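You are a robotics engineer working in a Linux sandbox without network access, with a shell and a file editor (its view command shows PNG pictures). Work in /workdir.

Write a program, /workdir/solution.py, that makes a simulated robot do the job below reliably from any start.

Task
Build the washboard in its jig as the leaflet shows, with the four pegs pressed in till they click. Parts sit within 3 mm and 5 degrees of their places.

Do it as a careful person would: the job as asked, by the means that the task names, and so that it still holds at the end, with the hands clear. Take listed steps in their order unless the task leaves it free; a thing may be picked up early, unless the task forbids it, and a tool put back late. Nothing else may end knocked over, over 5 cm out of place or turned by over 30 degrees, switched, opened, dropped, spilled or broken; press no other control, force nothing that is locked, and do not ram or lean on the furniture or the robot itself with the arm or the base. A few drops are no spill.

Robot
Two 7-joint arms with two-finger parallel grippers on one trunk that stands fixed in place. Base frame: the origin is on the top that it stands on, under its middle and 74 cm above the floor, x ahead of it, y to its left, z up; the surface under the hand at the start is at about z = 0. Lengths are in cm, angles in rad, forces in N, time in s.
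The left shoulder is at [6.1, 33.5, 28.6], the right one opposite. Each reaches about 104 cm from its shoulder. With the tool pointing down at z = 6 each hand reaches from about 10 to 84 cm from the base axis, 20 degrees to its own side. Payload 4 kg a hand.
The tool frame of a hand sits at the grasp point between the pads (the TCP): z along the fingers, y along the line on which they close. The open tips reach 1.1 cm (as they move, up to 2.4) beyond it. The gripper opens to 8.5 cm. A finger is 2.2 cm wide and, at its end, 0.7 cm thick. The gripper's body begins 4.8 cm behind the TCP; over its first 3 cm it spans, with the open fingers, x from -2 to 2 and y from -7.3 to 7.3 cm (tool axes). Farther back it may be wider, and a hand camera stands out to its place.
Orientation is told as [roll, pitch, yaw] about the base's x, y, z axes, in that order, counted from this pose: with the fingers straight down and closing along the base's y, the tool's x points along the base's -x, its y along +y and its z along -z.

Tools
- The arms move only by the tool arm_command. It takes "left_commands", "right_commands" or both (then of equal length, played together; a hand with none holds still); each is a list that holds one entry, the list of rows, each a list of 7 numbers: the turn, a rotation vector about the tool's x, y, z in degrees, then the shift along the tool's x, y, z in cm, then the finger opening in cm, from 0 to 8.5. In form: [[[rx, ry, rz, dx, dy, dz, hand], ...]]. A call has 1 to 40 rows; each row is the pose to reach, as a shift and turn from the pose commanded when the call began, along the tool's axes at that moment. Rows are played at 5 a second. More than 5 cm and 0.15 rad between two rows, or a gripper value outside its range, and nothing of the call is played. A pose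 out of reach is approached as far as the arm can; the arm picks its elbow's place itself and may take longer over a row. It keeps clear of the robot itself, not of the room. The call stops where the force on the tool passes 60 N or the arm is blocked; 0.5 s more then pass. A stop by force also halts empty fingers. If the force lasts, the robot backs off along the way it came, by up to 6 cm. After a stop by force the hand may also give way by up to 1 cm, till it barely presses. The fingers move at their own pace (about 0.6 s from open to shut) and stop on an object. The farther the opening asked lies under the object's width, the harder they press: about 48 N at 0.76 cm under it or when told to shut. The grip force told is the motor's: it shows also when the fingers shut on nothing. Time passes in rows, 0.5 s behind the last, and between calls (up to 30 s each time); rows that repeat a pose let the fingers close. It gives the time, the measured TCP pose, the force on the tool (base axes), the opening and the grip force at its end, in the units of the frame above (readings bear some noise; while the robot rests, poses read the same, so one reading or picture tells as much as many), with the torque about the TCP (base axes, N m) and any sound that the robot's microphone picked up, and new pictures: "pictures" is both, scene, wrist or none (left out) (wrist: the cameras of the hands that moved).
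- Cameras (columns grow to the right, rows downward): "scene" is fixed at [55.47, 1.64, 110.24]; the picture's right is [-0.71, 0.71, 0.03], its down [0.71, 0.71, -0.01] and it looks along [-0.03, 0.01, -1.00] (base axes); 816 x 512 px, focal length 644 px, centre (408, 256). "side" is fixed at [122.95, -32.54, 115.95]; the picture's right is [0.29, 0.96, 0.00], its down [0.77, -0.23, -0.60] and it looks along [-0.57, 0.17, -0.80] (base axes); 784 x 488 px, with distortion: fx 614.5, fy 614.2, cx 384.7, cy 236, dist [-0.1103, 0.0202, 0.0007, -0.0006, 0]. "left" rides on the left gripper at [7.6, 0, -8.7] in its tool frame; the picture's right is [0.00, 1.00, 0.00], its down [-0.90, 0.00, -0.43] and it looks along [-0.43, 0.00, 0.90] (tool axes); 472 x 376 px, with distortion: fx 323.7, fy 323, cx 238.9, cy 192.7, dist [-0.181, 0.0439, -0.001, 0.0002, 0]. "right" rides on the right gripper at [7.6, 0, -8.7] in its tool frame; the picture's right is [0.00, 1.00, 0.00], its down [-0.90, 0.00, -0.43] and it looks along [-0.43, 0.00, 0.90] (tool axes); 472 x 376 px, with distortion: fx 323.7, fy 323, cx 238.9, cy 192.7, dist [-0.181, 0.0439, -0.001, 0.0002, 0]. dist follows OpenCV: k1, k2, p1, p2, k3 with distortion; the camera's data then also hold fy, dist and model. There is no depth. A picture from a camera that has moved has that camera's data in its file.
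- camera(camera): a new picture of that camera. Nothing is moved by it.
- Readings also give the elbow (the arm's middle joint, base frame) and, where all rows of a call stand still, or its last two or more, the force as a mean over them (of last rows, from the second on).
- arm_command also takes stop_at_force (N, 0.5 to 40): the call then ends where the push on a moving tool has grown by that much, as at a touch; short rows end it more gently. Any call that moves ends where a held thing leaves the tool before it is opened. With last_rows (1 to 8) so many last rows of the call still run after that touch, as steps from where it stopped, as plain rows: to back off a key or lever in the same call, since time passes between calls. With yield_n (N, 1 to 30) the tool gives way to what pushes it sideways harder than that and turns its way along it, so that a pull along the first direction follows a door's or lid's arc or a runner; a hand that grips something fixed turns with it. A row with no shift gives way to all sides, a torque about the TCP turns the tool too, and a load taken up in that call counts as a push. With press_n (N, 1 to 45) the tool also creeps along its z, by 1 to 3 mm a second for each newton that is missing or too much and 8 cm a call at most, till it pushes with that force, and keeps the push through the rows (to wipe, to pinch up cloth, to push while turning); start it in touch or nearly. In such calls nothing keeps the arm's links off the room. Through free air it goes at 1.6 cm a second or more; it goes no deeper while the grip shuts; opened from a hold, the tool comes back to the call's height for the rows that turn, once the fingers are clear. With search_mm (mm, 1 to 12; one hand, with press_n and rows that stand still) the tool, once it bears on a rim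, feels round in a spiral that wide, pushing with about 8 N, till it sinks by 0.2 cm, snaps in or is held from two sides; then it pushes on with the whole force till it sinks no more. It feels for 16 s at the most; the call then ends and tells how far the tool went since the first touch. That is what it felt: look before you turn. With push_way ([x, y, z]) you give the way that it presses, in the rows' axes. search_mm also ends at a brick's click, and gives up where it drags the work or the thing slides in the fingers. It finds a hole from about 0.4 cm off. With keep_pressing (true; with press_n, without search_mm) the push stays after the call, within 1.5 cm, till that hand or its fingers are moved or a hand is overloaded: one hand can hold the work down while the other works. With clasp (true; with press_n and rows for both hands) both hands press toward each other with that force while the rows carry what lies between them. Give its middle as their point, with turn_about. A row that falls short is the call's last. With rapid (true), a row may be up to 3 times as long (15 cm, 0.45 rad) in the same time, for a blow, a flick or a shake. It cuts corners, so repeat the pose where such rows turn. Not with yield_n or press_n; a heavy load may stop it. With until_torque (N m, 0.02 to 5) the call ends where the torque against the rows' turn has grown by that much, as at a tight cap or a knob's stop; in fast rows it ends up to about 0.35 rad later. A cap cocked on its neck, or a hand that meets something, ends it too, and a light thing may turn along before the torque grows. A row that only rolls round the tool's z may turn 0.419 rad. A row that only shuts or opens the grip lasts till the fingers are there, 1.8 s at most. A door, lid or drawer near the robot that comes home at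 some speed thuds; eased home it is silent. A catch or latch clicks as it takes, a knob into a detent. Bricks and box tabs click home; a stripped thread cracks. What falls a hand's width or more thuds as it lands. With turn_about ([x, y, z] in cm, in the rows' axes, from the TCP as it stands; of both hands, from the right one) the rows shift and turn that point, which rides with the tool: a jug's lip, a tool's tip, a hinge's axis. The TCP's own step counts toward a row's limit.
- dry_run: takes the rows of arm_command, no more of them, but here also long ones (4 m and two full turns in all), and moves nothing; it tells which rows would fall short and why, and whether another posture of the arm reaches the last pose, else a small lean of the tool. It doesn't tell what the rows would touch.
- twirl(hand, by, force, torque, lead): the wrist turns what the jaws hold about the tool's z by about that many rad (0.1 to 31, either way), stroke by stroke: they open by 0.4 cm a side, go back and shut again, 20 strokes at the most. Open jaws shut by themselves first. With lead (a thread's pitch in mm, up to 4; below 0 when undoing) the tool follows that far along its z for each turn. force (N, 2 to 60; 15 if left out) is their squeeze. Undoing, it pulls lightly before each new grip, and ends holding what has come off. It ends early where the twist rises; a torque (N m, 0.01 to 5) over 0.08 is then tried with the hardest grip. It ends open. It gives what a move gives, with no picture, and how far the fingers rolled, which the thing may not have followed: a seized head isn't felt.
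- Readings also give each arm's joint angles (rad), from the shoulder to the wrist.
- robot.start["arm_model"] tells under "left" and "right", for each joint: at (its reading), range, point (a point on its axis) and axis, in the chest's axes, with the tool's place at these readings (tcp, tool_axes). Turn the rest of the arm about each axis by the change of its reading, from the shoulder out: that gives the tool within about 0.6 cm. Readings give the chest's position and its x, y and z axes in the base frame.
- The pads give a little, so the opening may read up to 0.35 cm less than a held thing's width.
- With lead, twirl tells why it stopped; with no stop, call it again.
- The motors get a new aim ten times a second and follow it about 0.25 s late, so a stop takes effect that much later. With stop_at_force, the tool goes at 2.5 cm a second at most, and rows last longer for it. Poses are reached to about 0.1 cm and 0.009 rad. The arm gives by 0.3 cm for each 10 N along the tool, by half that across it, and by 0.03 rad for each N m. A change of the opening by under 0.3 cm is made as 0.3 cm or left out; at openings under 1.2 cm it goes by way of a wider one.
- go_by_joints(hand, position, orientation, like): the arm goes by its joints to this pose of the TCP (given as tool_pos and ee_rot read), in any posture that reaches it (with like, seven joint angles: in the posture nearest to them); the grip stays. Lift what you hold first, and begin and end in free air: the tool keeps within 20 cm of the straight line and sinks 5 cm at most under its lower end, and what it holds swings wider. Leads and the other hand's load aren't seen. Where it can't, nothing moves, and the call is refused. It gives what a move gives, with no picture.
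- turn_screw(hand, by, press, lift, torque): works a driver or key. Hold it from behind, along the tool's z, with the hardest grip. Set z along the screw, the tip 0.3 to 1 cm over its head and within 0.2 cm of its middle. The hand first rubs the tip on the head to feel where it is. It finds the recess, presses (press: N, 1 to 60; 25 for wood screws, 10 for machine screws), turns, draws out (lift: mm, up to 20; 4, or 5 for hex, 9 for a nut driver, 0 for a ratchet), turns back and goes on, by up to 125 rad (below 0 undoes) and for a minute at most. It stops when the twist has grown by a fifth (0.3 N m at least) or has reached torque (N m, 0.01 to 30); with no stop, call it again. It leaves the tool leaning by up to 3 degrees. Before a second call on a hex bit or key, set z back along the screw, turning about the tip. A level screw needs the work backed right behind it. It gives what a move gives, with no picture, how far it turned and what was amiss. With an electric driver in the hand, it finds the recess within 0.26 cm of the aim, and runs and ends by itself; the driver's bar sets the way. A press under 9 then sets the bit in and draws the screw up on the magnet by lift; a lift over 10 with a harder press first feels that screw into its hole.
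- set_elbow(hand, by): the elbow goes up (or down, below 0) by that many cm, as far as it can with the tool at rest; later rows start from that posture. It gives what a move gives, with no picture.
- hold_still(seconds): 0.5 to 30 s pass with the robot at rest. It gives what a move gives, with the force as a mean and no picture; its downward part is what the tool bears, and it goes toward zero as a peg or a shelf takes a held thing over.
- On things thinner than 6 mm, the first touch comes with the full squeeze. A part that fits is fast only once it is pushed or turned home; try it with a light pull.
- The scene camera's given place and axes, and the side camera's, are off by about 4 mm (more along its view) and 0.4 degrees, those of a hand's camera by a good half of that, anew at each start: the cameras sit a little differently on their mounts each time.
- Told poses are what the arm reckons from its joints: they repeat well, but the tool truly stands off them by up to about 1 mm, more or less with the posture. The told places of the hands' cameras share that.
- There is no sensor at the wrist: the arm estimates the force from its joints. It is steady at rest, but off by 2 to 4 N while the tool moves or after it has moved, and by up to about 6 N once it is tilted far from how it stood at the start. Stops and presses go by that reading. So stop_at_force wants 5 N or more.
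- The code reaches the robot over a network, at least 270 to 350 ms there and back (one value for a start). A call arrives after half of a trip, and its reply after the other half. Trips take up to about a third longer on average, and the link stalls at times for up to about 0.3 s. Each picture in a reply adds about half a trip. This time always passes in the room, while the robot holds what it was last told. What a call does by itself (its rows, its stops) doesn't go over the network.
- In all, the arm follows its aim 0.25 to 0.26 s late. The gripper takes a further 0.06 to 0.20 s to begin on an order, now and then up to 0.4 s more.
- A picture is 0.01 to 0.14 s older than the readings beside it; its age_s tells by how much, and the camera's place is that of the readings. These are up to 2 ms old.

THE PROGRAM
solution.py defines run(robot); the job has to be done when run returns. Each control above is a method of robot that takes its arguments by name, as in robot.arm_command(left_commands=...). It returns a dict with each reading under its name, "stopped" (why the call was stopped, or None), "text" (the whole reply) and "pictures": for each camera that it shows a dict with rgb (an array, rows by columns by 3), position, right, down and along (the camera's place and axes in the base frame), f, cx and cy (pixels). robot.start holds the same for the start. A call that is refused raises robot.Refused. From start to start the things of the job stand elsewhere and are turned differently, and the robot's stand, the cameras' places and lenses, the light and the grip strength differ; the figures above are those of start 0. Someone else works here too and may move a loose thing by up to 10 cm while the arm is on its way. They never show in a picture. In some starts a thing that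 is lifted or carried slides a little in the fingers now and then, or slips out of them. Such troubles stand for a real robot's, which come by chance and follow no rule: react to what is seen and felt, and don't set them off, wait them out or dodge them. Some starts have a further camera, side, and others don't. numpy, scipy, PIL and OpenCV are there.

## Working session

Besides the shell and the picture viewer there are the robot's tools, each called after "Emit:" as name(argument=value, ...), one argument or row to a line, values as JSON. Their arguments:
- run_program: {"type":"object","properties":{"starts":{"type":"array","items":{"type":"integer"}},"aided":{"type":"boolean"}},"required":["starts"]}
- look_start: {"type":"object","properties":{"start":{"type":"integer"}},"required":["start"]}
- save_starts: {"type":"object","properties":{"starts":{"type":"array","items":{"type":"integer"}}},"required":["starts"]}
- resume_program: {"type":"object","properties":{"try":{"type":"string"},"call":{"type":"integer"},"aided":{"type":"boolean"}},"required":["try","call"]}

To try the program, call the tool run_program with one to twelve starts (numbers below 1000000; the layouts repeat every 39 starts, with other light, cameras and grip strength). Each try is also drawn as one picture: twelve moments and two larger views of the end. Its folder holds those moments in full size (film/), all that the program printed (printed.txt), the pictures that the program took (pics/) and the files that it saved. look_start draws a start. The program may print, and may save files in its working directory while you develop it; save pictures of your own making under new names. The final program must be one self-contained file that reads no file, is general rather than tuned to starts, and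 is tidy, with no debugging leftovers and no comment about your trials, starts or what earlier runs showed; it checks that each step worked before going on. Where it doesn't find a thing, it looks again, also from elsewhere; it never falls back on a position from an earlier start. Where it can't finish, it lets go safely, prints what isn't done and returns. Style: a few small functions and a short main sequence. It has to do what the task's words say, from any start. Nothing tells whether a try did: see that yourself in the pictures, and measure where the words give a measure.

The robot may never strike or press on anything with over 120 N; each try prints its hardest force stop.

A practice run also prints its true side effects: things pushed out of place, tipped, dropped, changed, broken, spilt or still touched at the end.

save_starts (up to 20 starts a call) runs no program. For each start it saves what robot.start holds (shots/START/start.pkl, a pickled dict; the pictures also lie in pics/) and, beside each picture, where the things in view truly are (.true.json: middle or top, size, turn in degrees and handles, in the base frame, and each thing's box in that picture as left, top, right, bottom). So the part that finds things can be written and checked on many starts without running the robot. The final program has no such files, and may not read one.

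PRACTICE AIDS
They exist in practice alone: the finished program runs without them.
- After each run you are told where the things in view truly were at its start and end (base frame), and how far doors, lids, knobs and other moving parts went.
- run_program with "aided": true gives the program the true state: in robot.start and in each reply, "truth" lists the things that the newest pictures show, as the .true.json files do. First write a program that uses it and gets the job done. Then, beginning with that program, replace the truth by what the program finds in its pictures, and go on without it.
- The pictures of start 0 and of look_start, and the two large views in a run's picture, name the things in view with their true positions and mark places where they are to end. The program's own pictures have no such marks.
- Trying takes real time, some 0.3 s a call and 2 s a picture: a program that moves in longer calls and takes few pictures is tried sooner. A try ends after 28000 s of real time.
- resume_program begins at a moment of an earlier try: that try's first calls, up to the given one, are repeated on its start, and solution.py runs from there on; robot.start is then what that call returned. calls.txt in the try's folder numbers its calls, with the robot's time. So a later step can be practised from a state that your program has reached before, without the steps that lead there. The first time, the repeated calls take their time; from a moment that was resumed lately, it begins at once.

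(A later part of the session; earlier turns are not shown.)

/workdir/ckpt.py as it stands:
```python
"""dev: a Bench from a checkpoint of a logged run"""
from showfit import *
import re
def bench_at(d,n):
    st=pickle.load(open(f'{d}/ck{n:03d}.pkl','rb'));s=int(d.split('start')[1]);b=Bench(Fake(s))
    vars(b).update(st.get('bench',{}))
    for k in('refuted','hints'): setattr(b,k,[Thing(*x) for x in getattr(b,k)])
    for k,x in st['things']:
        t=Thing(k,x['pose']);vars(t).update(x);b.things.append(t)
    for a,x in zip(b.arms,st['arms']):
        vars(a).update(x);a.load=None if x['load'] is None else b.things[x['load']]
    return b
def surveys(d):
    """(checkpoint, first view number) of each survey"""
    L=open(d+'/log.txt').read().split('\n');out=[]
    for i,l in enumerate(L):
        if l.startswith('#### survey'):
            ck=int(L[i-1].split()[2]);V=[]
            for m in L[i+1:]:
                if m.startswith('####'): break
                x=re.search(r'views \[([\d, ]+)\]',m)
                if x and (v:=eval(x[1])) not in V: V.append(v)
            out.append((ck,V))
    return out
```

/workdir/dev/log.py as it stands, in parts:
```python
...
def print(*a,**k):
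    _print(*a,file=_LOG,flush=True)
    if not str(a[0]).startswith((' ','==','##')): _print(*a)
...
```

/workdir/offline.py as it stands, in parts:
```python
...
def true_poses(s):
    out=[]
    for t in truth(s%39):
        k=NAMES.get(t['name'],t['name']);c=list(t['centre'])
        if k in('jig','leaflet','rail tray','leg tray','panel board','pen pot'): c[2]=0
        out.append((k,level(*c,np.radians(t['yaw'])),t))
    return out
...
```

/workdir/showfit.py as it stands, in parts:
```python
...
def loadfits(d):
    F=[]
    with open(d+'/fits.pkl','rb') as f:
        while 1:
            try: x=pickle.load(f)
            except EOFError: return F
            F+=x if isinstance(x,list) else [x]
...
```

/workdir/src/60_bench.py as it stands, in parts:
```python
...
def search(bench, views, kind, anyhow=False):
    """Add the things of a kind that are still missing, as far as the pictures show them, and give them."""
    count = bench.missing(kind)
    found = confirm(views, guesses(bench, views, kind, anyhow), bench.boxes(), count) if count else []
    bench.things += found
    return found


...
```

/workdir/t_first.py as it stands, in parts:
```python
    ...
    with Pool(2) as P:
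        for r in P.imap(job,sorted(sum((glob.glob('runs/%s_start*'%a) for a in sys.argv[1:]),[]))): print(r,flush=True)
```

Emit:
run_program(
  starts=[110,111,112,114,115,116,117,122,130,131,135,147],
)

```text
start 110: the program ran to its end; ended at 1604 s after 826 calls; force stops 0; side effects: none; picture: runs/031_start110/film.png
truly, at the start (base frame, cm): washboard jig middle [41.0, 2.0, 1.0], turned 90.0 degrees; washboard leg middle [60.7, 2.7, 1.8], turned 91.0 degrees; washboard leg middle [54.1, 2.6, 1.8], turned 91.0 degrees; washboard rail middle [54.1, -31.2, 9.4], turned 90.0 degrees; washboard rail middle [47.7, -31.2, 9.4], turned 90.0 degrees; washboard rail middle [41.3, -31.2, 9.4], turned 90.0 degrees; washboard rail middle [34.9, -31.2, 9.4], turned 90.0 degrees; head board middle [47.1, 34.3, 7.3], turned 90.0 degrees; ribbed panel middle [38.9, 34.4, 7.3], turned 90.0 degrees; peg middle [54.1, -24.4, 2.2], turned 90.0 degrees; peg middle [47.7, -24.4, 2.2], turned 90.0 degrees; peg middle [31.3, -20.1, 1.0], turned -17.0 degrees; peg middle [34.9, -24.4, 2.2], turned 90.0 degrees; leg board middle [57.4, 2.7, 0.4], turned 91.0 degrees; rail board middle [44.5, -28.0, 1.5], turned 90.0 degrees; washboard leaflet middle [17.0, -4.2, 13.3], turned 92.0 degrees
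truly, at the end (base frame, cm): washboard jig middle [41.0, 2.0, 1.0], turned 90.0 degrees; washboard leg middle [40.9, 2.0, 17.0], turned 90.0 degrees; washboard leg middle [40.9, 2.0, 2.0], turned 90.0 degrees; washboard rail middle [40.9, -13.2, 9.5], turned 90.0 degrees; washboard rail middle [40.9, -5.9, 9.5], turned -90.0 degrees; washboard rail middle [40.9, -0.9, 9.5], turned -90.0 degrees; washboard rail middle [40.9, 12.5, 9.5], turned -90.0 degrees; head board middle [40.8, -9.6, 9.5], turned 90.0 degrees; ribbed panel middle [40.9, 5.8, 9.5], turned 90.0 degrees; peg middle [40.9, -1.0, 18.0], turned 73.0 degrees; peg middle [40.9, -13.2, 18.0], turned -168.0 degrees; peg middle [40.9, 12.5, 18.0], turned -48.0 degrees; peg middle [40.9, -5.9, 18.0], turned -7.0 degrees; panel board middle [42.8, 34.4, 1.6], turned 89.0 degrees; rail board middle [44.4, -28.1, 1.5], turned 90.0 degrees
the rail slipped out of the hand
the rail slipped out of the hand
the washboard is built

start 111: the program ran to its end; ended at 1199 s after 625 calls; force stops 0; side effects: none; picture: runs/031_start111/film.png
truly, at the start (base frame, cm): washboard jig middle [46.4, -4.6, 1.0], turned 83.0 degrees; washboard leg middle [64.3, -2.3, 1.8], turned 88.0 degrees; washboard leg middle [57.7, -2.1, 1.8], turned 88.0 degrees; washboard rail middle [59.1, -36.2, 9.4], turned 90.0 degrees; washboard rail middle [52.7, -36.2, 9.4], turned 90.0 degrees; washboard rail middle [46.3, -36.2, 9.4], turned 90.0 degrees; washboard rail middle [39.9, -36.2, 9.4], turned 90.0 degrees; head board middle [52.2, 29.0, 7.3], turned 90.0 degrees; ribbed panel middle [44.0, 29.0, 7.3], turned 90.0 degrees; peg middle [59.1, -29.4, 2.2], turned 90.0 degrees; peg middle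 [52.7, -29.4, 2.2], turned 90.0 degrees; peg middle [46.5, -26.8, 1.8], turned -116.0 degrees; peg middle [39.9, -29.4, 2.2], turned 90.0 degrees; washboard leaflet middle [19.8, -1.3, 13.3], turned 79.0 degrees; rail board middle [49.5, -33.0, 1.5], turned 90.0 degrees; leg board middle [61.0, -2.2, 0.4], turned 88.0 degrees
truly, at the end (base frame, cm): washboard jig middle [46.4, -4.6, 1.0], turned 83.0 degrees; washboard leg middle [46.4, -4.5, 17.0], turned 83.0 degrees; washboard leg middle [46.5, -4.6, 2.0], turned 83.0 degrees; washboard rail middle [45.5, -12.5, 9.5], turned 83.0 degrees; washboard rail middle [44.6, -19.6, 9.5], turned 84.0 degrees; washboard rail middle [46.1, -7.5, 9.5], turned 83.0 degrees; washboard rail middle [47.7, 5.9, 9.5], turned -96.0 degrees; head board middle [45.1, -16.1, 9.5], turned 83.0 degrees; ribbed panel middle [47.0, -0.8, 9.5], turned 83.0 degrees; peg middle [46.1, -7.5, 18.0], turned -77.0 degrees; peg middle [45.5, -12.5, 18.0], turned -122.0 degrees; peg middle [47.7, 5.9, 18.0], turned -78.0 degrees; peg middle [44.6, -19.6, 18.0], turned -140.0 degrees; rail board middle [49.0, -32.8, 1.5], turned 91.0 degrees; panel board middle [48.0, 29.0, 1.6], turned 90.0 degrees
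the washboard is built

start 112: the program ran to its end; ended at 1287 s after 700 calls; force stops 0; side effects: none; picture: runs/031_start112/film.png
truly, at the start (base frame, cm): washboard jig middle [41.7, -5.0, 1.0], turned 135.0 degrees; washboard leg middle [55.8, 8.5, 1.8], turned 131.0 degrees; washboard leg middle [48.6, 6.3, 1.8], turned -41.0 degrees; washboard rail middle [74.5, -19.2, 9.4], turned 135.0 degrees; washboard rail middle [69.9, -23.7, 9.4], turned 135.0 degrees; washboard rail middle [65.4, -28.2, 9.4], turned 135.0 degrees; washboard rail middle [60.9, -32.7, 9.4], turned 135.0 degrees; head board middle [23.5, 22.1, 7.3], turned 135.0 degrees; ribbed panel middle [17.7, 16.3, 7.3], turned 135.0 degrees; peg middle [69.6, -14.4, 2.2], turned 135.0 degrees; peg middle [67.6, -10.3, 1.0], turned -49.0 degrees; peg middle [62.3, -37.9, 1.0], turned -102.0 degrees; peg middle [56.1, -27.9, 2.2], turned 135.0 degrees; washboard leaflet middle [21.3, -17.5, 13.3], turned 138.0 degrees; leg board middle [53.3, 6.4, 0.4], turned 131.0 degrees; rail board middle [65.4, -23.7, 1.5], turned 135.0 degrees
truly, at the end (base frame, cm): washboard jig middle [41.7, -5.0, 1.0], turned 135.0 degrees; washboard leg middle [41.6, -4.9, 2.0], turned 135.0 degrees; washboard leg middle [41.6, -4.9, 17.0], turned 135.0 degrees; washboard rail middle [34.2, 2.5, 9.5], turned 136.0 degrees; washboard rail middle [43.7, -7.1, 9.5], turned 135.0 degrees; washboard rail middle [52.4, -15.7, 9.5], turned 135.0 degrees; washboard rail middle [47.3, -10.6, 9.5], turned 135.0 degrees; head board middle [49.8, -13.1, 9.5], turned 135.0 degrees; ribbed panel middle [39.0, -2.3, 9.5], turned 135.0 degrees; peg middle [52.4, -15.7, 18.0], turned 51.0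 degrees; peg middle [47.3, -10.6, 18.0], turned 94.0 degrees; peg middle [34.2, 2.5, 18.0], turned 161.0 degrees; peg middle [43.7, -7.1, 18.0], turned 74.0 degrees; washboard leaflet middle [21.3, -17.5, 13.3], turned 138.0 degrees
the washboard is built

start 114: the program ran to its end; ended at 2078 s after 1051 calls; force stops 0; side effects: none; picture: runs/031_start114/film.png
truly, at the start (base frame, cm): washboard jig middle [46.0, -3.0, 1.0], turned 90.0 degrees; washboard leg middle [66.4, 4.4, 1.8], turned 85.0 degrees; washboard leg middle [57.4, -3.4, 1.8], turned 89.0 degrees; washboard rail middle [58.9, -34.6, 9.4], turned 92.0 degrees; washboard rail middle [52.5, -34.8, 9.4], turned 92.0 degrees; washboard rail middle [46.1, -35.1, 9.4], turned 92.0 degrees; washboard rail middle [39.7, -35.3, 9.4], turned 92.0 degrees; head board middle [52.2, 29.0, 7.3], turned 90.0 degrees; ribbed panel middle [44.0, 29.0, 7.3], turned 90.0 degrees; peg middle [56.4, -30.8, 1.8], turned 166.0 degrees; peg middle [60.9, -30.7, 1.8], turned 157.0 degrees; peg middle [35.8, -29.8, 1.0], turned 8.0 degrees; peg middle [39.4, -28.5, 2.2], turned 92.0 degrees; rail board middle [49.2, -31.7, 1.5], turned 92.0 degrees; washboard leaflet middle [19.8, -3.0, 13.3], turned 96.0 degrees; leg board middle [60.7, -3.4, 0.4], turned 89.0 degrees
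truly, at the end (base frame, cm): washboard jig middle [46.0, -3.0, 1.0], turned 90.0 degrees; washboard leg middle [46.0, -3.0, 2.0], turned 90.0 degrees; washboard leg middle [46.0, -3.0, 17.0], turned 90.0 degrees; washboard rail middle [46.1, -18.2, 9.5], turned 90.0 degrees; washboard rail middle [46.1, -11.0, 9.5], turned 90.0 degrees; washboard rail middle [46.1, -6.0, 9.5], turned -90.0 degrees; washboard rail middle [46.0, 7.5, 9.5], turned -90.0 degrees; head board middle [46.1, -14.6, 9.5], turned 90.0 degrees; ribbed panel middle [46.0, 0.8, 9.5], turned 90.0 degrees; peg middle [46.0, 7.5, 18.0], turned -92.0 degrees; peg middle [46.1, -18.2, 18.0], turned -84.0 degrees; peg middle [46.1, -6.0, 18.0], turned 76.0 degrees; peg middle [46.1, -11.0, 18.0], turned 13.0 degrees; rail board middle [49.1, -31.8, 1.5], turned 92.0 degrees; panel board middle [48.0, 29.0, 1.6], turned 90.0 degrees
the rail slipped out of the hand
the rail did not come up with the hand
the left arm was stopped on its way: out of reach
the peg slipped out of the hand
the peg has moved
the washboard is built

start 115: the program ran to its end; ended at 1392 s after 748 calls; force stops 0; side effects: none; picture: runs/031_start115/film.png
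truly, at the start (base frame, cm): washboard jig middle [46.0, -3.0, 1.0], turned 90.0 degrees; washboard leg middle [65.6, 10.3, 1.8], turned 83.0 degrees; washboard leg middle [59.2, -1.3, 1.8], turned 87.0 degrees; washboard rail middle [59.1, -36.2, 9.4], turned 90.0 degrees; washboard rail middle [52.7, -36.2, 9.4], turned 90.0 degrees; washboard rail middle [46.3, -36.2, 9.4], turned 90.0 degrees; washboard rail middle [39.9, -36.2, 9.4], turned 90.0 degrees; head board middle [52.2, 29.0, 7.3], turned 90.0 degrees; ribbed panel middle [44.0, 29.0, 7.3], turned 90.0 degrees; peg middle [59.1, -29.4, 2.2], turned 90.0 degrees; peg middle [54.8, -20.3, 1.0], turned -87.0 degrees; peg middle [46.3, -29.4, 2.2], turned 90.0 degrees; peg middle [39.9, -29.4, 2.2], turned 90.0 degrees; rail board middle [49.5, -33.0, 1.5], turned 90.0 degrees; washboard leaflet middle [23.0, 4.9, 13.3], turned 84.0 degrees; leg board middle [62.5, -1.5, 0.4], turned 87.0 degrees
truly, at the end (base frame, cm): washboard jig middle [46.0, -3.0, 1.0], turned 90.0 degrees; washboard leg middle [46.1, -3.1, 2.0], turned 90.0 degrees; washboard leg middle [46.1, -3.1, 17.0], turned 90.0 degrees; washboard rail middle [46.1, -11.1, 9.5], turned -90.0 degrees; washboard rail middle [46.1, -18.3, 9.5], turned -90.0 degrees; washboard rail middle [46.1, -6.1, 9.5], turned -90.0 degrees; washboard rail middle [46.1, 7.4, 9.5], turned -90.0 degrees; head board middle [46.2, -14.7, 9.5], turned 90.0 degrees; ribbed panel middle [46.2, 0.7, 9.5], turned -90.0 degrees; peg middle [46.1, -6.1, 18.0], turned -27.0 degrees; peg middle [46.1, 7.4, 18.0], turned -95.0 degrees; peg middle [46.1, -18.3, 18.0], turned -175.0 degrees; peg middle [46.1, -11.1, 18.0], turned 179.0 degrees; rail board middle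 [49.5, -33.0, 1.5], turned 90.0 degrees; panel board middle [48.1, 29.0, 1.6], turned 90.0 degrees
the leg slipped out of the hand
the fingers met something beside the leg
the washboard is built

start 116: the program ran to its end; ended at 1257 s after 652 calls; force stops 0; side effects: none; picture: runs/031_start116/film.png
truly, at the start (base frame, cm): washboard jig middle [46.0, -3.0, 1.0], turned 90.0 degrees; washboard leg middle [65.8, -2.8, 1.8], turned 95.0 degrees; washboard leg middle [59.3, -3.5, 1.8], turned 95.0 degrees; washboard rail middle [59.1, -36.2, 9.4], turned 90.0 degrees; washboard rail middle [52.7, -36.2, 9.4], turned 90.0 degrees; washboard rail middle [46.3, -36.2, 9.4], turned 90.0 degrees; washboard rail middle [39.9, -36.2, 9.4], turned 90.0 degrees; head board middle [52.2, 29.0, 7.3], turned 90.0 degrees; ribbed panel middle [44.0, 29.0, 7.3], turned 90.0 degrees; peg middle [59.1, -29.4, 2.2], turned 90.0 degrees; peg middle [52.7, -29.4, 2.2], turned 90.0 degrees; peg middle [48.2, -23.2, 0.9], turned 80.0 degrees; peg middle [39.9, -29.4, 2.2], turned 90.0 degrees; leg board middle [62.5, -3.2, 0.4], turned 95.0 degrees; rail board middle [49.5, -33.0, 1.5], turned 90.0 degrees; washboard leaflet middle [21.5, -4.9, 13.3], turned 79.0 degrees
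truly, at the end (base frame, cm): washboard jig middle [46.0, -3.0, 1.0], turned 90.0 degrees; washboard leg middle [45.9, -3.1, 17.0], turned 90.0 degrees; washboard leg middle [45.9, -3.1, 2.0], turned 90.0 degrees; washboard rail middle [45.9, -18.3, 9.5], turned -90.0 degrees; washboard rail middle [45.9, -11.1, 9.5], turned -90.0 degrees; washboard rail middle [45.9, -6.1, 9.5], turned -90.0 degrees; washboard rail middle [45.9, 7.4, 9.5], turned -90.0 degrees; head board middle [45.9, -14.7, 9.5], turned 90.0 degrees; ribbed panel middle [45.9, 0.6, 9.5], turned 90.0 degrees; peg middle [45.9, -11.1, 18.0], turned -135.0 degrees; peg middle [45.9, -18.3, 18.0], turned -11.0 degrees; peg middle [45.9, 7.4, 18.0], turned 110.0 degrees; peg middle [45.9, -6.1, 18.0], turned -33.0 degrees; rail board middle [49.4, -33.0, 1.5], turned 90.0 degrees; panel board middle [48.0, 29.0, 1.6], turned 90.0 degrees
the washboard is built

start 117: the program ran to its end; ended at 1285 s after 675 calls; force stops 0; side effects: none; picture: runs/031_start117/film.png
truly, at the start (base frame, cm): washboard jig middle [41.7, -5.0, 1.0], turned 135.0 degrees; washboard leg middle [53.8, 9.5, 1.8], turned 131.0 degrees; washboard leg middle [48.8, 5.2, 1.8], turned 131.0 degrees; washboard rail middle [74.5, -19.2, 9.4], turned 135.0 degrees; washboard rail middle [69.9, -23.7, 9.4], turned 135.0 degrees; washboard rail middle [65.4, -28.2, 9.4], turned 135.0 degrees; washboard rail middle [60.9, -32.7, 9.4], turned 135.0 degrees; head board middle [23.5, 22.6, 7.3], turned 141.0 degrees; ribbed panel middle [18.3, 16.2, 7.3], turned 141.0 degrees; peg middle [69.9, -18.6, 1.8], turned -152.0 degrees; peg middle [65.1, -18.9, 2.2], turned 135.0 degrees; peg middle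 [69.3, -31.4, 1.0], turned 0.0 degrees; peg middle [56.1, -27.9, 2.2], turned 135.0 degrees; washboard leaflet middle [27.7, -22.8, 13.3], turned 131.0 degrees; leg board middle [51.3, 7.3, 0.4], turned 131.0 degrees; rail board middle [65.4, -23.7, 1.5], turned 135.0 degrees
truly, at the end (base frame, cm): washboard jig middle [41.7, -5.0, 1.0], turned 135.0 degrees; washboard leg middle [41.8, -5.1, 17.0], turned 135.0 degrees; washboard leg middle [41.7, -5.1, 2.0], turned 135.0 degrees; washboard rail middle [34.3, 2.3, 9.5], turned 135.0 degrees; washboard rail middle [43.9, -7.2, 9.5], turned -45.0 degrees; washboard rail middle [47.4, -10.7, 9.5], turned 135.0 degrees; washboard rail middle [52.5, -15.8, 9.5], turned 135.0 degrees; head board middle [49.9, -13.4, 9.5], turned 135.0 degrees; ribbed panel middle [39.1, -2.4, 9.5], turned 135.0 degrees; peg middle [34.3, 2.3, 18.0], turned 117.0 degrees; peg middle [52.5, -15.8, 18.0], turned 14.0 degrees; peg middle [43.9, -7.2, 18.0], turned 11.0 degrees; peg middle [47.4, -10.7, 18.0], turned 31.0 degrees; washboard leaflet middle [27.7, -22.8, 13.3], turned 131.0 degrees
the washboard is built

start 122: the program ran to its end; ended at 1259 s after 686 calls; force stops 0; side effects: none; picture: runs/031_start122/film.png
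truly, at the start (base frame, cm): washboard jig middle [41.7, -5.0, 1.0], turned 135.0 degrees; washboard leg middle [57.7, 7.3, 1.8], turned 132.0 degrees; washboard leg middle [52.8, 2.9, 1.8], turned 132.0 degrees; washboard rail middle [74.5, -19.2, 9.4], turned 135.0 degrees; washboard rail middle [69.9, -23.7, 9.4], turned 135.0 degrees; washboard rail middle [65.4, -28.2, 9.4], turned 135.0 degrees; washboard rail middle [60.9, -32.7, 9.4], turned 135.0 degrees; head board middle [23.5, 22.1, 7.3], turned 135.0 degrees; ribbed panel middle [17.7, 16.3, 7.3], turned 135.0 degrees; peg middle [69.6, -14.4, 2.2], turned 135.0 degrees; peg middle [62.6, -14.7, 1.2], turned 165.0 degrees; peg middle [53.1, -30.7, 1.0], turned -67.0 degrees; peg middle [56.1, -27.9, 2.2], turned 135.0 degrees; leg board middle [55.3, 5.1, 0.4], turned 132.0 degrees; washboard leaflet middle [22.0, -18.6, 13.3], turned 150.0 degrees; rail board middle [65.4, -23.7, 1.5], turned 135.0 degrees
truly, at the end (base frame, cm): washboard jig middle [41.7, -5.0, 1.0], turned 135.0 degrees; washboard leg middle [41.8, -5.0, 2.0], turned 135.0 degrees; washboard leg middle [41.9, -5.0, 17.0], turned 135.0 degrees; washboard rail middle [34.5, 2.5, 9.5], turned 135.0 degrees; washboard rail middle [47.5, -10.6, 9.5], turned 135.0 degrees; washboard rail middle [44.0, -7.1, 9.5], turned -45.0 degrees; washboard rail middle [52.6, -15.7, 9.5], turned -45.0 degrees; head board middle [50.1, -13.2, 9.5], turned 135.0 degrees; ribbed panel middle [39.3, -2.3, 9.5], turned -45.0 degrees; peg middle [44.0, -7.1, 18.0], turned -97.0 degrees; peg middle [52.6, -15.7, 18.0], turned 77.0 degrees; peg middle [47.5, -10.6, 18.0], turned -28.0 degrees; peg middle [34.5, 2.5, 18.0], turned 2.0 degrees;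 washboard leaflet middle [22.0, -18.6, 13.3], turned 150.0 degrees
the washboard is built

start 130: the program ran to its end; ended at 2108 s after 1053 calls; force stops 0; side effects: none; picture: runs/031_start130/film.png
truly, at the start (base frame, cm): washboard jig middle [46.0, -3.0, 1.0], turned 90.0 degrees; washboard leg middle [67.1, -1.8, 1.8], turned 90.0 degrees; washboard leg middle [59.3, 1.2, 1.8], turned -79.0 degrees; washboard rail middle [59.1, -36.2, 9.4], turned 90.0 degrees; washboard rail middle [52.7, -36.2, 9.4], turned 90.0 degrees; washboard rail middle [46.3, -36.2, 9.4], turned 90.0 degrees; washboard rail middle [39.9, -36.2, 9.4], turned 90.0 degrees; head board middle [52.2, 29.0, 7.3], turned 90.0 degrees; ribbed panel middle [44.0, 29.0, 7.3], turned 90.0 degrees; peg middle [58.8, -27.2, 1.8], turned 18.0 degrees; peg middle [53.5, -24.1, 1.2], turned 106.0 degrees; peg middle [45.9, -25.0, 1.0], turned -27.0 degrees; peg middle [39.9, -29.4, 2.2], turned 90.0 degrees; rail board middle [49.5, -33.0, 1.5], turned 90.0 degrees; washboard leaflet middle [19.4, -3.4, 13.3], turned 85.0 degrees; leg board middle [61.8, -3.5, 0.4], turned 93.0 degrees
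truly, at the end (base frame, cm): washboard jig middle [46.0, -3.0, 1.0], turned 90.0 degrees; washboard leg middle [46.1, -3.1, 17.0], turned 90.0 degrees; washboard leg middle [46.1, -3.1, 2.0], turned 90.0 degrees; washboard rail middle [46.1, -11.0, 9.5], turned 90.0 degrees; washboard rail middle [46.1, -18.2, 9.5], turned 90.0 degrees; washboard rail middle [46.1, -6.1, 9.5], turned -90.0 degrees; washboard rail middle [46.1, 7.5, 9.5], turned -90.0 degrees; head board middle [46.1, -14.7, 9.5], turned 90.0 degrees; ribbed panel middle [46.2, 0.7, 9.5], turned 90.0 degrees; peg middle [46.1, -6.1, 18.0], turned 130.0 degrees; peg middle [46.1, 7.5, 18.0], turned -70.0 degrees; peg middle [46.1, -11.1, 18.0], turned -103.0 degrees; peg middle [46.1, -18.2, 18.0], turned -180.0 degrees; rail board middle [49.5, -33.0, 1.5], turned 90.0 degrees; panel board middle [48.0, 29.0, 1.6], turned 90.0 degrees
the peg has moved
the peg did not come up with the hand
the peg slipped out of the hand
the peg slipped out of the hand
the washboard is built

start 131: the program ran to its end; ended at 1310 s after 692 calls; force stops 0; side effects: none; picture: runs/031_start131/film.png
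truly, at the start (base frame, cm): washboard jig middle [41.7, -5.0, 1.0], turned 135.0 degrees; washboard leg middle [53.8, 9.1, 1.8], turned 132.0 degrees; washboard leg middle [48.9, 4.7, 1.8], turned 132.0 degrees; washboard rail middle [74.5, -19.2, 9.4], turned 135.0 degrees; washboard rail middle [69.9, -23.7, 9.4], turned 135.0 degrees; washboard rail middle [65.4, -28.2, 9.4], turned 135.0 degrees; washboard rail middle [60.9, -32.7, 9.4], turned 135.0 degrees; head board middle [23.5, 22.1, 7.3], turned 135.0 degrees; ribbed panel middle [17.7, 16.3, 7.3], turned 135.0 degrees; peg middle [69.6, -14.4, 2.2], turned 135.0 degrees; peg middle [64.4, -14.0, 1.0], turned 50.0 degrees; peg middle [66.4, -34.9, 1.0], turned -174.0 degrees; peg middle [56.1, -27.9, 2.2], turned 135.0 degrees; washboard leaflet middle [26.0, -22.1, 13.3], turned 129.0 degrees; leg board middle [51.3, 6.9, 0.4], turned 132.0 degrees; rail board middle [65.4, -23.7, 1.5], turned 135.0 degrees
truly, at the end (base frame, cm): washboard jig middle [41.7, -4.9, 1.0], turned 135.0 degrees; washboard leg middle [41.7, -4.9, 2.0], turned 135.0 degrees; washboard leg middle [41.6, -4.8, 17.0], turned 135.0 degrees; washboard rail middle [34.2, 2.6, 9.5], turned 135.0 degrees; washboard rail middle [47.3, -10.5, 9.5], turned 135.0 degrees; washboard rail middle [43.7, -7.0, 9.5], turned -45.0 degrees; washboard rail middle [52.4, -15.6, 9.5], turned 135.0 degrees; head board middle [49.9, -13.0, 9.5], turned 135.0 degrees; ribbed panel middle [39.0, -2.2, 9.5], turned 135.0 degrees; peg middle [47.3, -10.5, 18.0], turned 56.0 degrees; peg middle [43.7, -7.0, 18.0], turned 69.0 degrees; peg middle [34.2, 2.6, 18.0], turned 79.0 degrees; peg middle [52.4, -15.5, 18.0], turned 158.0 degrees;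 washboard leaflet middle [26.0, -22.1, 13.3], turned 129.0 degrees
the peg has moved
the washboard is built

start 135: the program ran to its end; ended at 1624 s after 793 calls; force stops 0; side effects: none; picture: runs/031_start135/film.png
truly, at the start (base frame, cm): washboard jig middle [46.0, -3.0, 1.0], turned 90.0 degrees; washboard leg middle [63.7, -3.8, 1.8], turned 97.0 degrees; washboard leg middle [57.2, -4.6, 1.8], turned 97.0 degrees; washboard rail middle [59.1, -36.2, 9.4], turned 90.0 degrees; washboard rail middle [52.7, -36.2, 9.4], turned 90.0 degrees; washboard rail middle [46.3, -36.2, 9.4], turned 90.0 degrees; washboard rail middle [39.9, -36.2, 9.4], turned 90.0 degrees; head board middle [52.3, 28.6, 7.3], turned 89.0 degrees; ribbed panel middle [44.1, 28.8, 7.3], turned 89.0 degrees; peg middle [53.7, -32.6, 1.8], turned -128.0 degrees; peg middle [60.1, -40.2, 1.0], turned -45.0 degrees; peg middle [46.3, -42.2, 1.2], turned -69.0 degrees; peg middle [39.9, -29.4, 2.2], turned 90.0 degrees; leg board middle [60.5, -4.2, 0.4], turned 97.0 degrees; rail board middle [49.5, -33.0, 1.5], turned 90.0 degrees; washboard leaflet middle [21.0, 2.3, 13.3], turned 87.0 degrees
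truly, at the end (base frame, cm): washboard jig middle [46.0, -3.0, 1.0], turned 90.0 degrees; washboard leg middle [46.2, -3.1, 17.0], turned 90.0 degrees; washboard leg middle [46.1, -3.1, 2.0], turned 90.0 degrees; washboard rail middle [46.1, -11.1, 9.5], turned -90.0 degrees; washboard rail middle [46.1, -18.3, 9.5], turned -90.0 degrees; washboard rail middle [46.1, -6.1, 9.5], turned 90.0 degrees; washboard rail middle [46.1, 7.5, 9.5], turned -90.0 degrees; head board middle [46.1, -14.6, 9.5], turned 90.0 degrees; ribbed panel middle [46.2, 0.7, 9.5], turned 90.0 degrees; peg middle [46.1, -6.1, 18.0], turned 105.0 degrees; peg middle [46.1, -11.1, 18.0], turned 110.0 degrees; peg middle [46.1, 7.5, 18.0], turned 128.0 degrees; peg middle [46.1, -18.3, 18.0], turned -73.0 degrees; rail board middle [49.5, -33.0, 1.5], turned 90.0 degrees; panel board middle [48.1, 28.7, 1.6], turned 89.0 degrees
there is no peg that a hand can take to its place
the washboard is built

start 147: the program ran to its end; ended at 1548 s after 775 calls; force stops 0; side effects: none; picture: runs/031_start147/film.png
truly, at the start (base frame, cm): washboard jig middle [41.0, 2.0, 1.0], turned 90.0 degrees; washboard leg middle [58.4, 2.5, 1.8], turned 86.0 degrees; washboard leg middle [51.8, 2.9, 1.8], turned 86.0 degrees; washboard rail middle [54.1, -31.2, 9.4], turned 90.0 degrees; washboard rail middle [47.7, -31.2, 9.4], turned 90.0 degrees; washboard rail middle [41.3, -31.2, 9.4], turned 90.0 degrees; washboard rail middle [34.9, -31.2, 9.4], turned 90.0 degrees; head board middle [47.0, 33.5, 7.3], turned 94.0 degrees; ribbed panel middle [38.8, 32.9, 7.3], turned 94.0 degrees; peg middle [53.1, -26.8, 1.7], turned -102.0 degrees; peg middle [50.1, -20.3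, 1.0], turned 8.0 degrees; peg middle [37.8, -36.7, 1.0], turned -144.0 degrees; peg middle [34.9, -24.4, 2.2], turned 90.0 degrees; rail board middle [44.5, -28.0, 1.5], turned 90.0 degrees; leg board middle [55.1, 2.7, 0.4], turned 86.0 degrees; washboard leaflet middle [16.4, 0.6, 13.3], turned 89.0 degrees
truly, at the end (base frame, cm): washboard jig middle [41.0, 2.0, 1.0], turned 90.0 degrees; washboard leg middle [41.0, 1.9, 2.0], turned 90.0 degrees; washboard leg middle [41.0, 1.9, 17.0], turned 90.0 degrees; washboard rail middle [40.9, -13.3, 9.5], turned 90.0 degrees; washboard rail middle [41.0, -6.1, 9.5], turned 90.0 degrees; washboard rail middle [41.0, -1.1, 9.5], turned 90.0 degrees; washboard rail middle [41.0, 12.4, 9.5], turned -90.0 degrees; head board middle [40.9, -9.8, 9.5], turned 89.0 degrees; ribbed panel middle [41.0, 5.6, 9.5], turned 90.0 degrees; peg middle [41.0, 12.3, 18.0], turned 27.0 degrees; peg middle [41.0, -1.1, 18.0], turned 92.0 degrees; peg middle [41.0, -6.1, 18.0], turned 69.0 degrees; peg middle [40.9, -13.3, 18.0], turned -81.0 degrees; panel board middle [42.8, 33.2, 1.6], turned 94.0 degrees; rail board middle [44.6, -28.1, 1.5], turned 90.0 degrees
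the fingers met something beside the leg
the washboard is built
```

```bash
cd /workdir && rm -rf src_good1 && cp -r src src_good1
ls runs/031_start135 | grep -vE "^(view|ck)"; ls runs/031_start135/pics | head -4; ls runs/031_start135/film; tail -3 runs/031_start135/calls.txt | cut -c1-300; cat runs/031_start135/printed.txt | head; for d in runs/031_*; do grep -B2 -A3 -E "LOWER (head|ribbed).*to 11.90" $d/log.txt | python3 -c "
import sys,re
L=sys.stdin.read().split('\n');o=[]
for i,l in enumerate(L):
    if 'to 11.90' in l:
        dl=re.search(r'delta \[(.*)\]',L[i-1]);h=re.search(r'(True|False) heights (.*)',l);n=[m for m in L[i+1:i+4] if 'to 0.00' in m]
        a=dl[1].split('|')[1].split()[1] if dl else '?'
        o.append('%s piv %s %s%s'%(l.split()[1][0],a,h[1][0],'>'+re.sub(r' +',' ',n[0].split('0.00')[1].replace('heights','')) if n else h[2]))
print('$d'[5:],' ; '.join(o[:4]))
"; done
```

```text
calls.txt
film
film.png
fits.pkl
log.txt
pics
printed.txt
solution.py
000_left.json
000_left.png
000_right.json
000_right.png
00_0s.png
01_45s.png
02_112s.png
03_159s.png
04_253s.png
05_355s.png
06_551s.png
07_761s.png
08_969s.png
09_1171s.png
10_1443s.png
11_1624s.png
791 1617.2 s arm_command
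792 1622.9 s arm_command
793 1624.1 s set_elbow
there is no peg that a hand can take to its place
the washboard is built
031_start110 h piv 0.4 T> True [0.09 0.07] ; r piv -0.5 T> True [0.14 0.16]
031_start111 h piv -0.0 T> True [0.1 0.14] ; r piv 0.0 T> True [0.12 0.1 ]
031_start112 h piv -0.2 T> True [0.07 0.12] ; r piv -0.0 T> True [0.15 0.07]
031_start114 h piv 0.6 T> True [ 0.1 -0.01] ; r piv 0.0 T> True [0.15 0.08]
031_start115 h piv 0.5 T> True [ 0.03 -0.03] ; r piv 0.0 T> True [0.17 0.07]
031_start116 h piv 0.4 T> True [0.09 0.03] ; r piv 0.1 T> True [0.2 0.08]
031_start117 h piv 0.2 T> True [0.06 0.09] ; r piv 0.2 T> True [0.04 0.06]
031_start122 h piv -0.1 T> True [0.09 0.13] ; r piv -0.1 T> True [0.14 0.1 ]
031_start130 h piv -0.1 T> True [0.03 0.04] ; r piv 0.0 T> True [0.21 0.15]
031_start131 h piv 0.2 T> True [ 0.01 -0.04] ; r piv -0.1 T> True [0.21 0.02]
031_start135 h piv 0.1 T> True [0.02 0.02] ; r piv 0.2 T> True [0.14 0.13]
031_start147 h piv 0.3 T> True [0.22 0.21] ; r piv 0.1 T> True [0.16 0.1 ]
```

View /workdir/runs/031_start135/film.png

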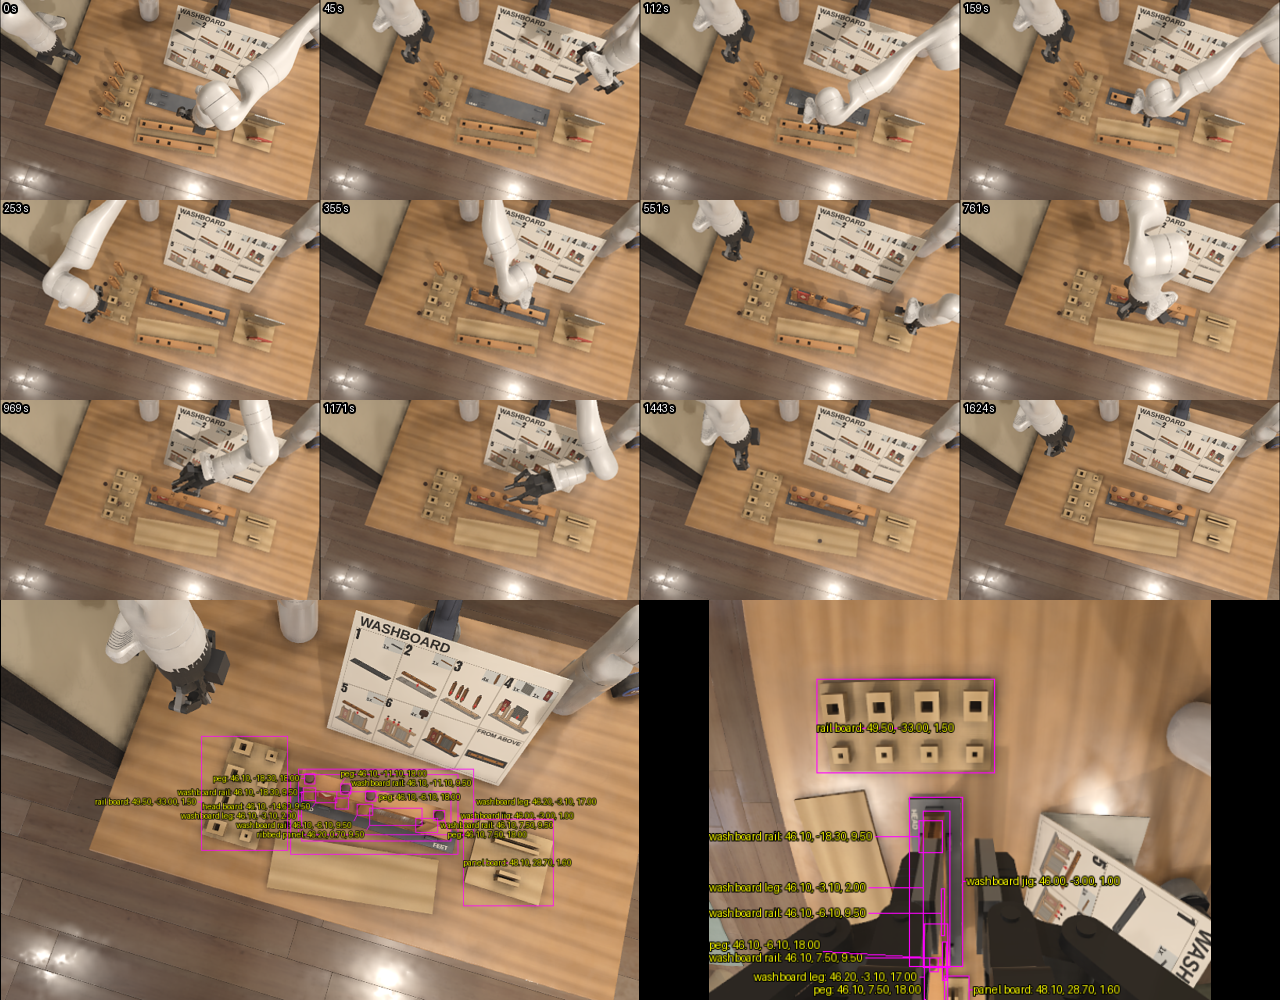

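```bash
cd /workdir && cat > t_off.py <<'E'
from ckpt import *
for d in sorted(sum((glob.glob('runs/%s_start*'%a) for a in sys.argv[1:]),[])):
    F=loadfits(d);jig=None;o=[];s=int(d.split('start')[1]);tj=[p for k,p,_ in true_poses(s) if k=='jig'][0]
    for f in F:
        if f['sup']<.5: continue
        if f['kind']=='jig':
            if jig is None: jig=f['pose'];e=inv(tj)@jig;o.append('jig-true(%.2f %.2f)'%tuple(e[:2,3]))
            else: e=inv(jig)@f['pose'];o.append('J(%.2f %.2f)'%tuple(e[:2,3]))
        elif f['kind']=='leg' and jig is not None and len(f['views'])>1:
            e=inv(jig)@f['pose']
            if norm(e[:2,3])<.6: o.append('%s(%.2f %.2f)'%('L' if e[2,3]<3 else 'U',*e[:2,3]))
    print(d[5:],' '.join(o[:14]).replace('0.','.'))
E
OMP_NUM_THREADS=1 python3 t_off.py 031; grep -A12 "#### press" runs/031_start135/log.txt | head -14 | cut -c1-220
```

```text
031_start110 jig-true(-.05 .09) L(-.00 .11) L(-.05 .14) L(-.05 .13) J(.00 .05) L(-.12 .11) J(.00 .05) L(-.05 .10) J(.00 .07) L(-.14 .12) J(.00 .07) L(-.05 .15) U(.11 .16) J(.02 .07)
031_start111 jig-true(.05 -.13) L(-.03 -.07) L(-.01 .10) L(-.06 .21) L(-.08 .18) L(-.06 .17) U(-.06 .12) J(-.01 .13) L(.01 .10) U(-.01 .10) J(-.01 .13)
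031_start112 jig-true(-.09 .08) L(-.06 .05) L(-.09 .01) L(-.10 .00) L(-.11 -.00) L(-.08 .06) U(-.07 .05) J(.01 -.04) U(-.10 .02) L(-.07 -.06) J(.01 -.04)
031_start114 jig-true(.05 -.05) L(.02 -.00) L(.08 .08) L(.09 .06) L(.09 .08) J(-.02 .10) L(.00 .04) J(-.02 .10) J(-.02 .09) L(.00 .04) J(-.02 .09) L(.07 .08) U(.03 -.04) J(-.00 .10)
031_start115 jig-true(-.08 .03) J(.00 .00) J(.00 -.12) L(-.03 -.16) L(-.07 -.15) L(-.08 -.13) L(-.07 -.15) L(-.08 -.13) J(-.02 -.05) J(-.02 -.05) L(-.09 -.14) U(-.08 -.18) J(-.02 -.05) J(-.02 -.05)
031_start116 jig-true(-.06 .11) L(-.04 -.02) L(.00 -.00) L(-.03 .01) L(-.05 .08) L(-.03 .10) U(.06 .07) J(-.01 .00) L(-.09 .05) U(-.02 .13) J(-.01 .00)
031_start117 jig-true(-.10 -.08) L(-.00 .01) L(-.07 -.01) L(-.09 .06) L(-.02 .09) L(-.08 .08) U(-.13 .10) J(-.02 .05) L(-.09 .09) U(-.10 .10) J(-.02 .05)
031_start122 jig-true(-.13 -.13) L(-.04 -.05) L(.00 -.05) L(-.02 -.05) L(-.00 -.05) L(-.04 -.02) U(-.06 -.08) J(.04 .04) L(-.07 -.10) U(-.07 -.11) J(.04 .04)
031_start130 jig-true(-.08 -.10) L(.08 -.07) L(.09 .02) L(-.02 .01) L(-.02 -.00) L(-.01 -.03) U(-.08 -.01) J(-.02 .06) L(-.09 .01) U(-.11 -.06) J(-.02 .06) J(.02 .05) L(-.08 .02) U(-.12 -.04)
031_start131 jig-true(.17 -.00) L(.14 -.06) L(.07 -.09) L(.06 -.08) L(-.04 -.00) L(.04 .01) U(.15 -.07) J(.00 .10) U(.12 .05) L(.08 .01) J(-.00 .10) J(.01 .10) U(.18 .00) L(.10 .01)
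031_start135 jig-true(.01 -.02) L(-.09 -.04) L(-.04 -.09) L(-.02 -.12) L(-.04 -.12) L(-.00 -.13) U(-.08 -.11) J(-.02 -.02) L(-.07 -.07) U(-.06 -.17) J(-.02 -.02) J(-.00 -.03) L(-.06 -.05) U(-.09 -.12)
031_start147 jig-true(-.09 .04) J(-.00 .00) J(-.00 .03) L(-.09 .03) L(-.02 -.06) L(-.01 .03) L(-.02 -.01) L(-.02 .02) U(-.08 -.01) J(.02 -.02) U(-.07 -.00) J(.02 -.02) L(-.11 -.01)
#### press peg
  t860 r n4 [46.29 -18.39 24.98 | lean 0.0 0.2 yaw 119.7] err[0.07 -0.01 0.03|-0.1 -0.1 0.3] F[0.6, -0.2, 0.6] T[0.2, 0.27, 0.05] gap 0.00/30 q3=0.4 q7=-1.2  
  t861 r n3 [46.28 -18.34 22.99 | lean -0.1 0.1 yaw 120.0] err[0.02 -0.02 0.02|-0.1 -0.0 0.0] F[1.1, -0.1, 1.3] T[0.01, 0.27, -0.28] gap 0.00/30 q3=0.4 q7=-1.2  
  t862 r n3 [46.27 -18.31 23.04 | lean -0.1 0.1 yaw 120.0] err[0.01 -0.04 -0.03|-0.1 -0.0 0.0] F[0.7, -1.6, 1.8] T[0.12, 0.17, -0.09] gap 0.00/30 q3=0.4 q7=-1.2  
  t864 r n3 [46.18 -18.35 23.05 | lean 0.1 0.1 yaw 120.0] err[-0.00 0.03 -0.04|0.0 -0.1 0.0] F[1.4, -1.5, 2.1] T[0.35, 0.26, -0.06] gap 0.00/30 q3=0.4 q7=-1.2  
  t865 r n3 [46.29 -18.29 22.99 | lean 0.1 0.1 yaw 120.0] err[-0.02 -0.04 0.02|0.0 -0.1 0.0] F[-0.1, -0.2, 2.6] T[0.27, 0.06, -0.06] gap 0.00/29 q3=0.4 q7=-1.2  
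  t867 r n3 [46.24 -18.29 23.00 | lean 0.2 -0.0 yaw 120.2] err[-0.05 -0.04 0.01|0.1 -0.1 -0.2] F[0.1, -1.7, 1.8] T[0.35, 0.09, -0.04] gap 0.00/29 q3=0.4 q7=-1.2  
  t868 r n3 [46.26 -18.34 23.01 | lean 0.2 -0.0 yaw 120.0] err[-0.03 -0.05 0.00|0.1 -0.1 0.0] F[1.1, -0.3, 2.2] T[0.18, 0.22, 0.09] gap 0.00/29 q3=0.4 q7=-1.2  
    settled miss [ 0.02 -0.   -0.    0.02 -0.   -0.  ] feet [ 46.26 -18.33  20.61  46.26 -18.33  20.61]
  t872 r n19 [46.27 -18.35 22.13 | lean 0.2 -0.1 yaw 120.0] err[-0.02 -0.05 -1.37|0.2 -0.1 0.0] F[0.5, 0.3, 1.9] T[0.06, 0.21, 0.1] gap 0.00/30 q3=0.4 q7=-1.2 {'stop_at_force': 6} stopped in row 12 (right hand): the forc
  t874 r n10 [46.43 -18.31 21.52 | lean 0.5 -0.6 yaw 120.0] err[0.05 -0.16 0.61|0.6 0.0 0.0] F[-1.6, -0.2, 20.2] T[-0.02, 0.18, 0.03] gap 0.00/31 q3=0.4 q7=-1.2 {'press_n': 20} heard: snap
  t876 r n3 [46.10 -18.33 24.07 | lean -0.4 0.7 yaw 120.0] err[-0.07 0.13 0.94|-0.8 -0.0 0.0] F[-1.5, -1.6, 0.3] T[0.36, -0.2, -0.11] gap 0.00/30 q3=0.4 q7=-1.2  
== checkpoint 489 ['peg']
--
```

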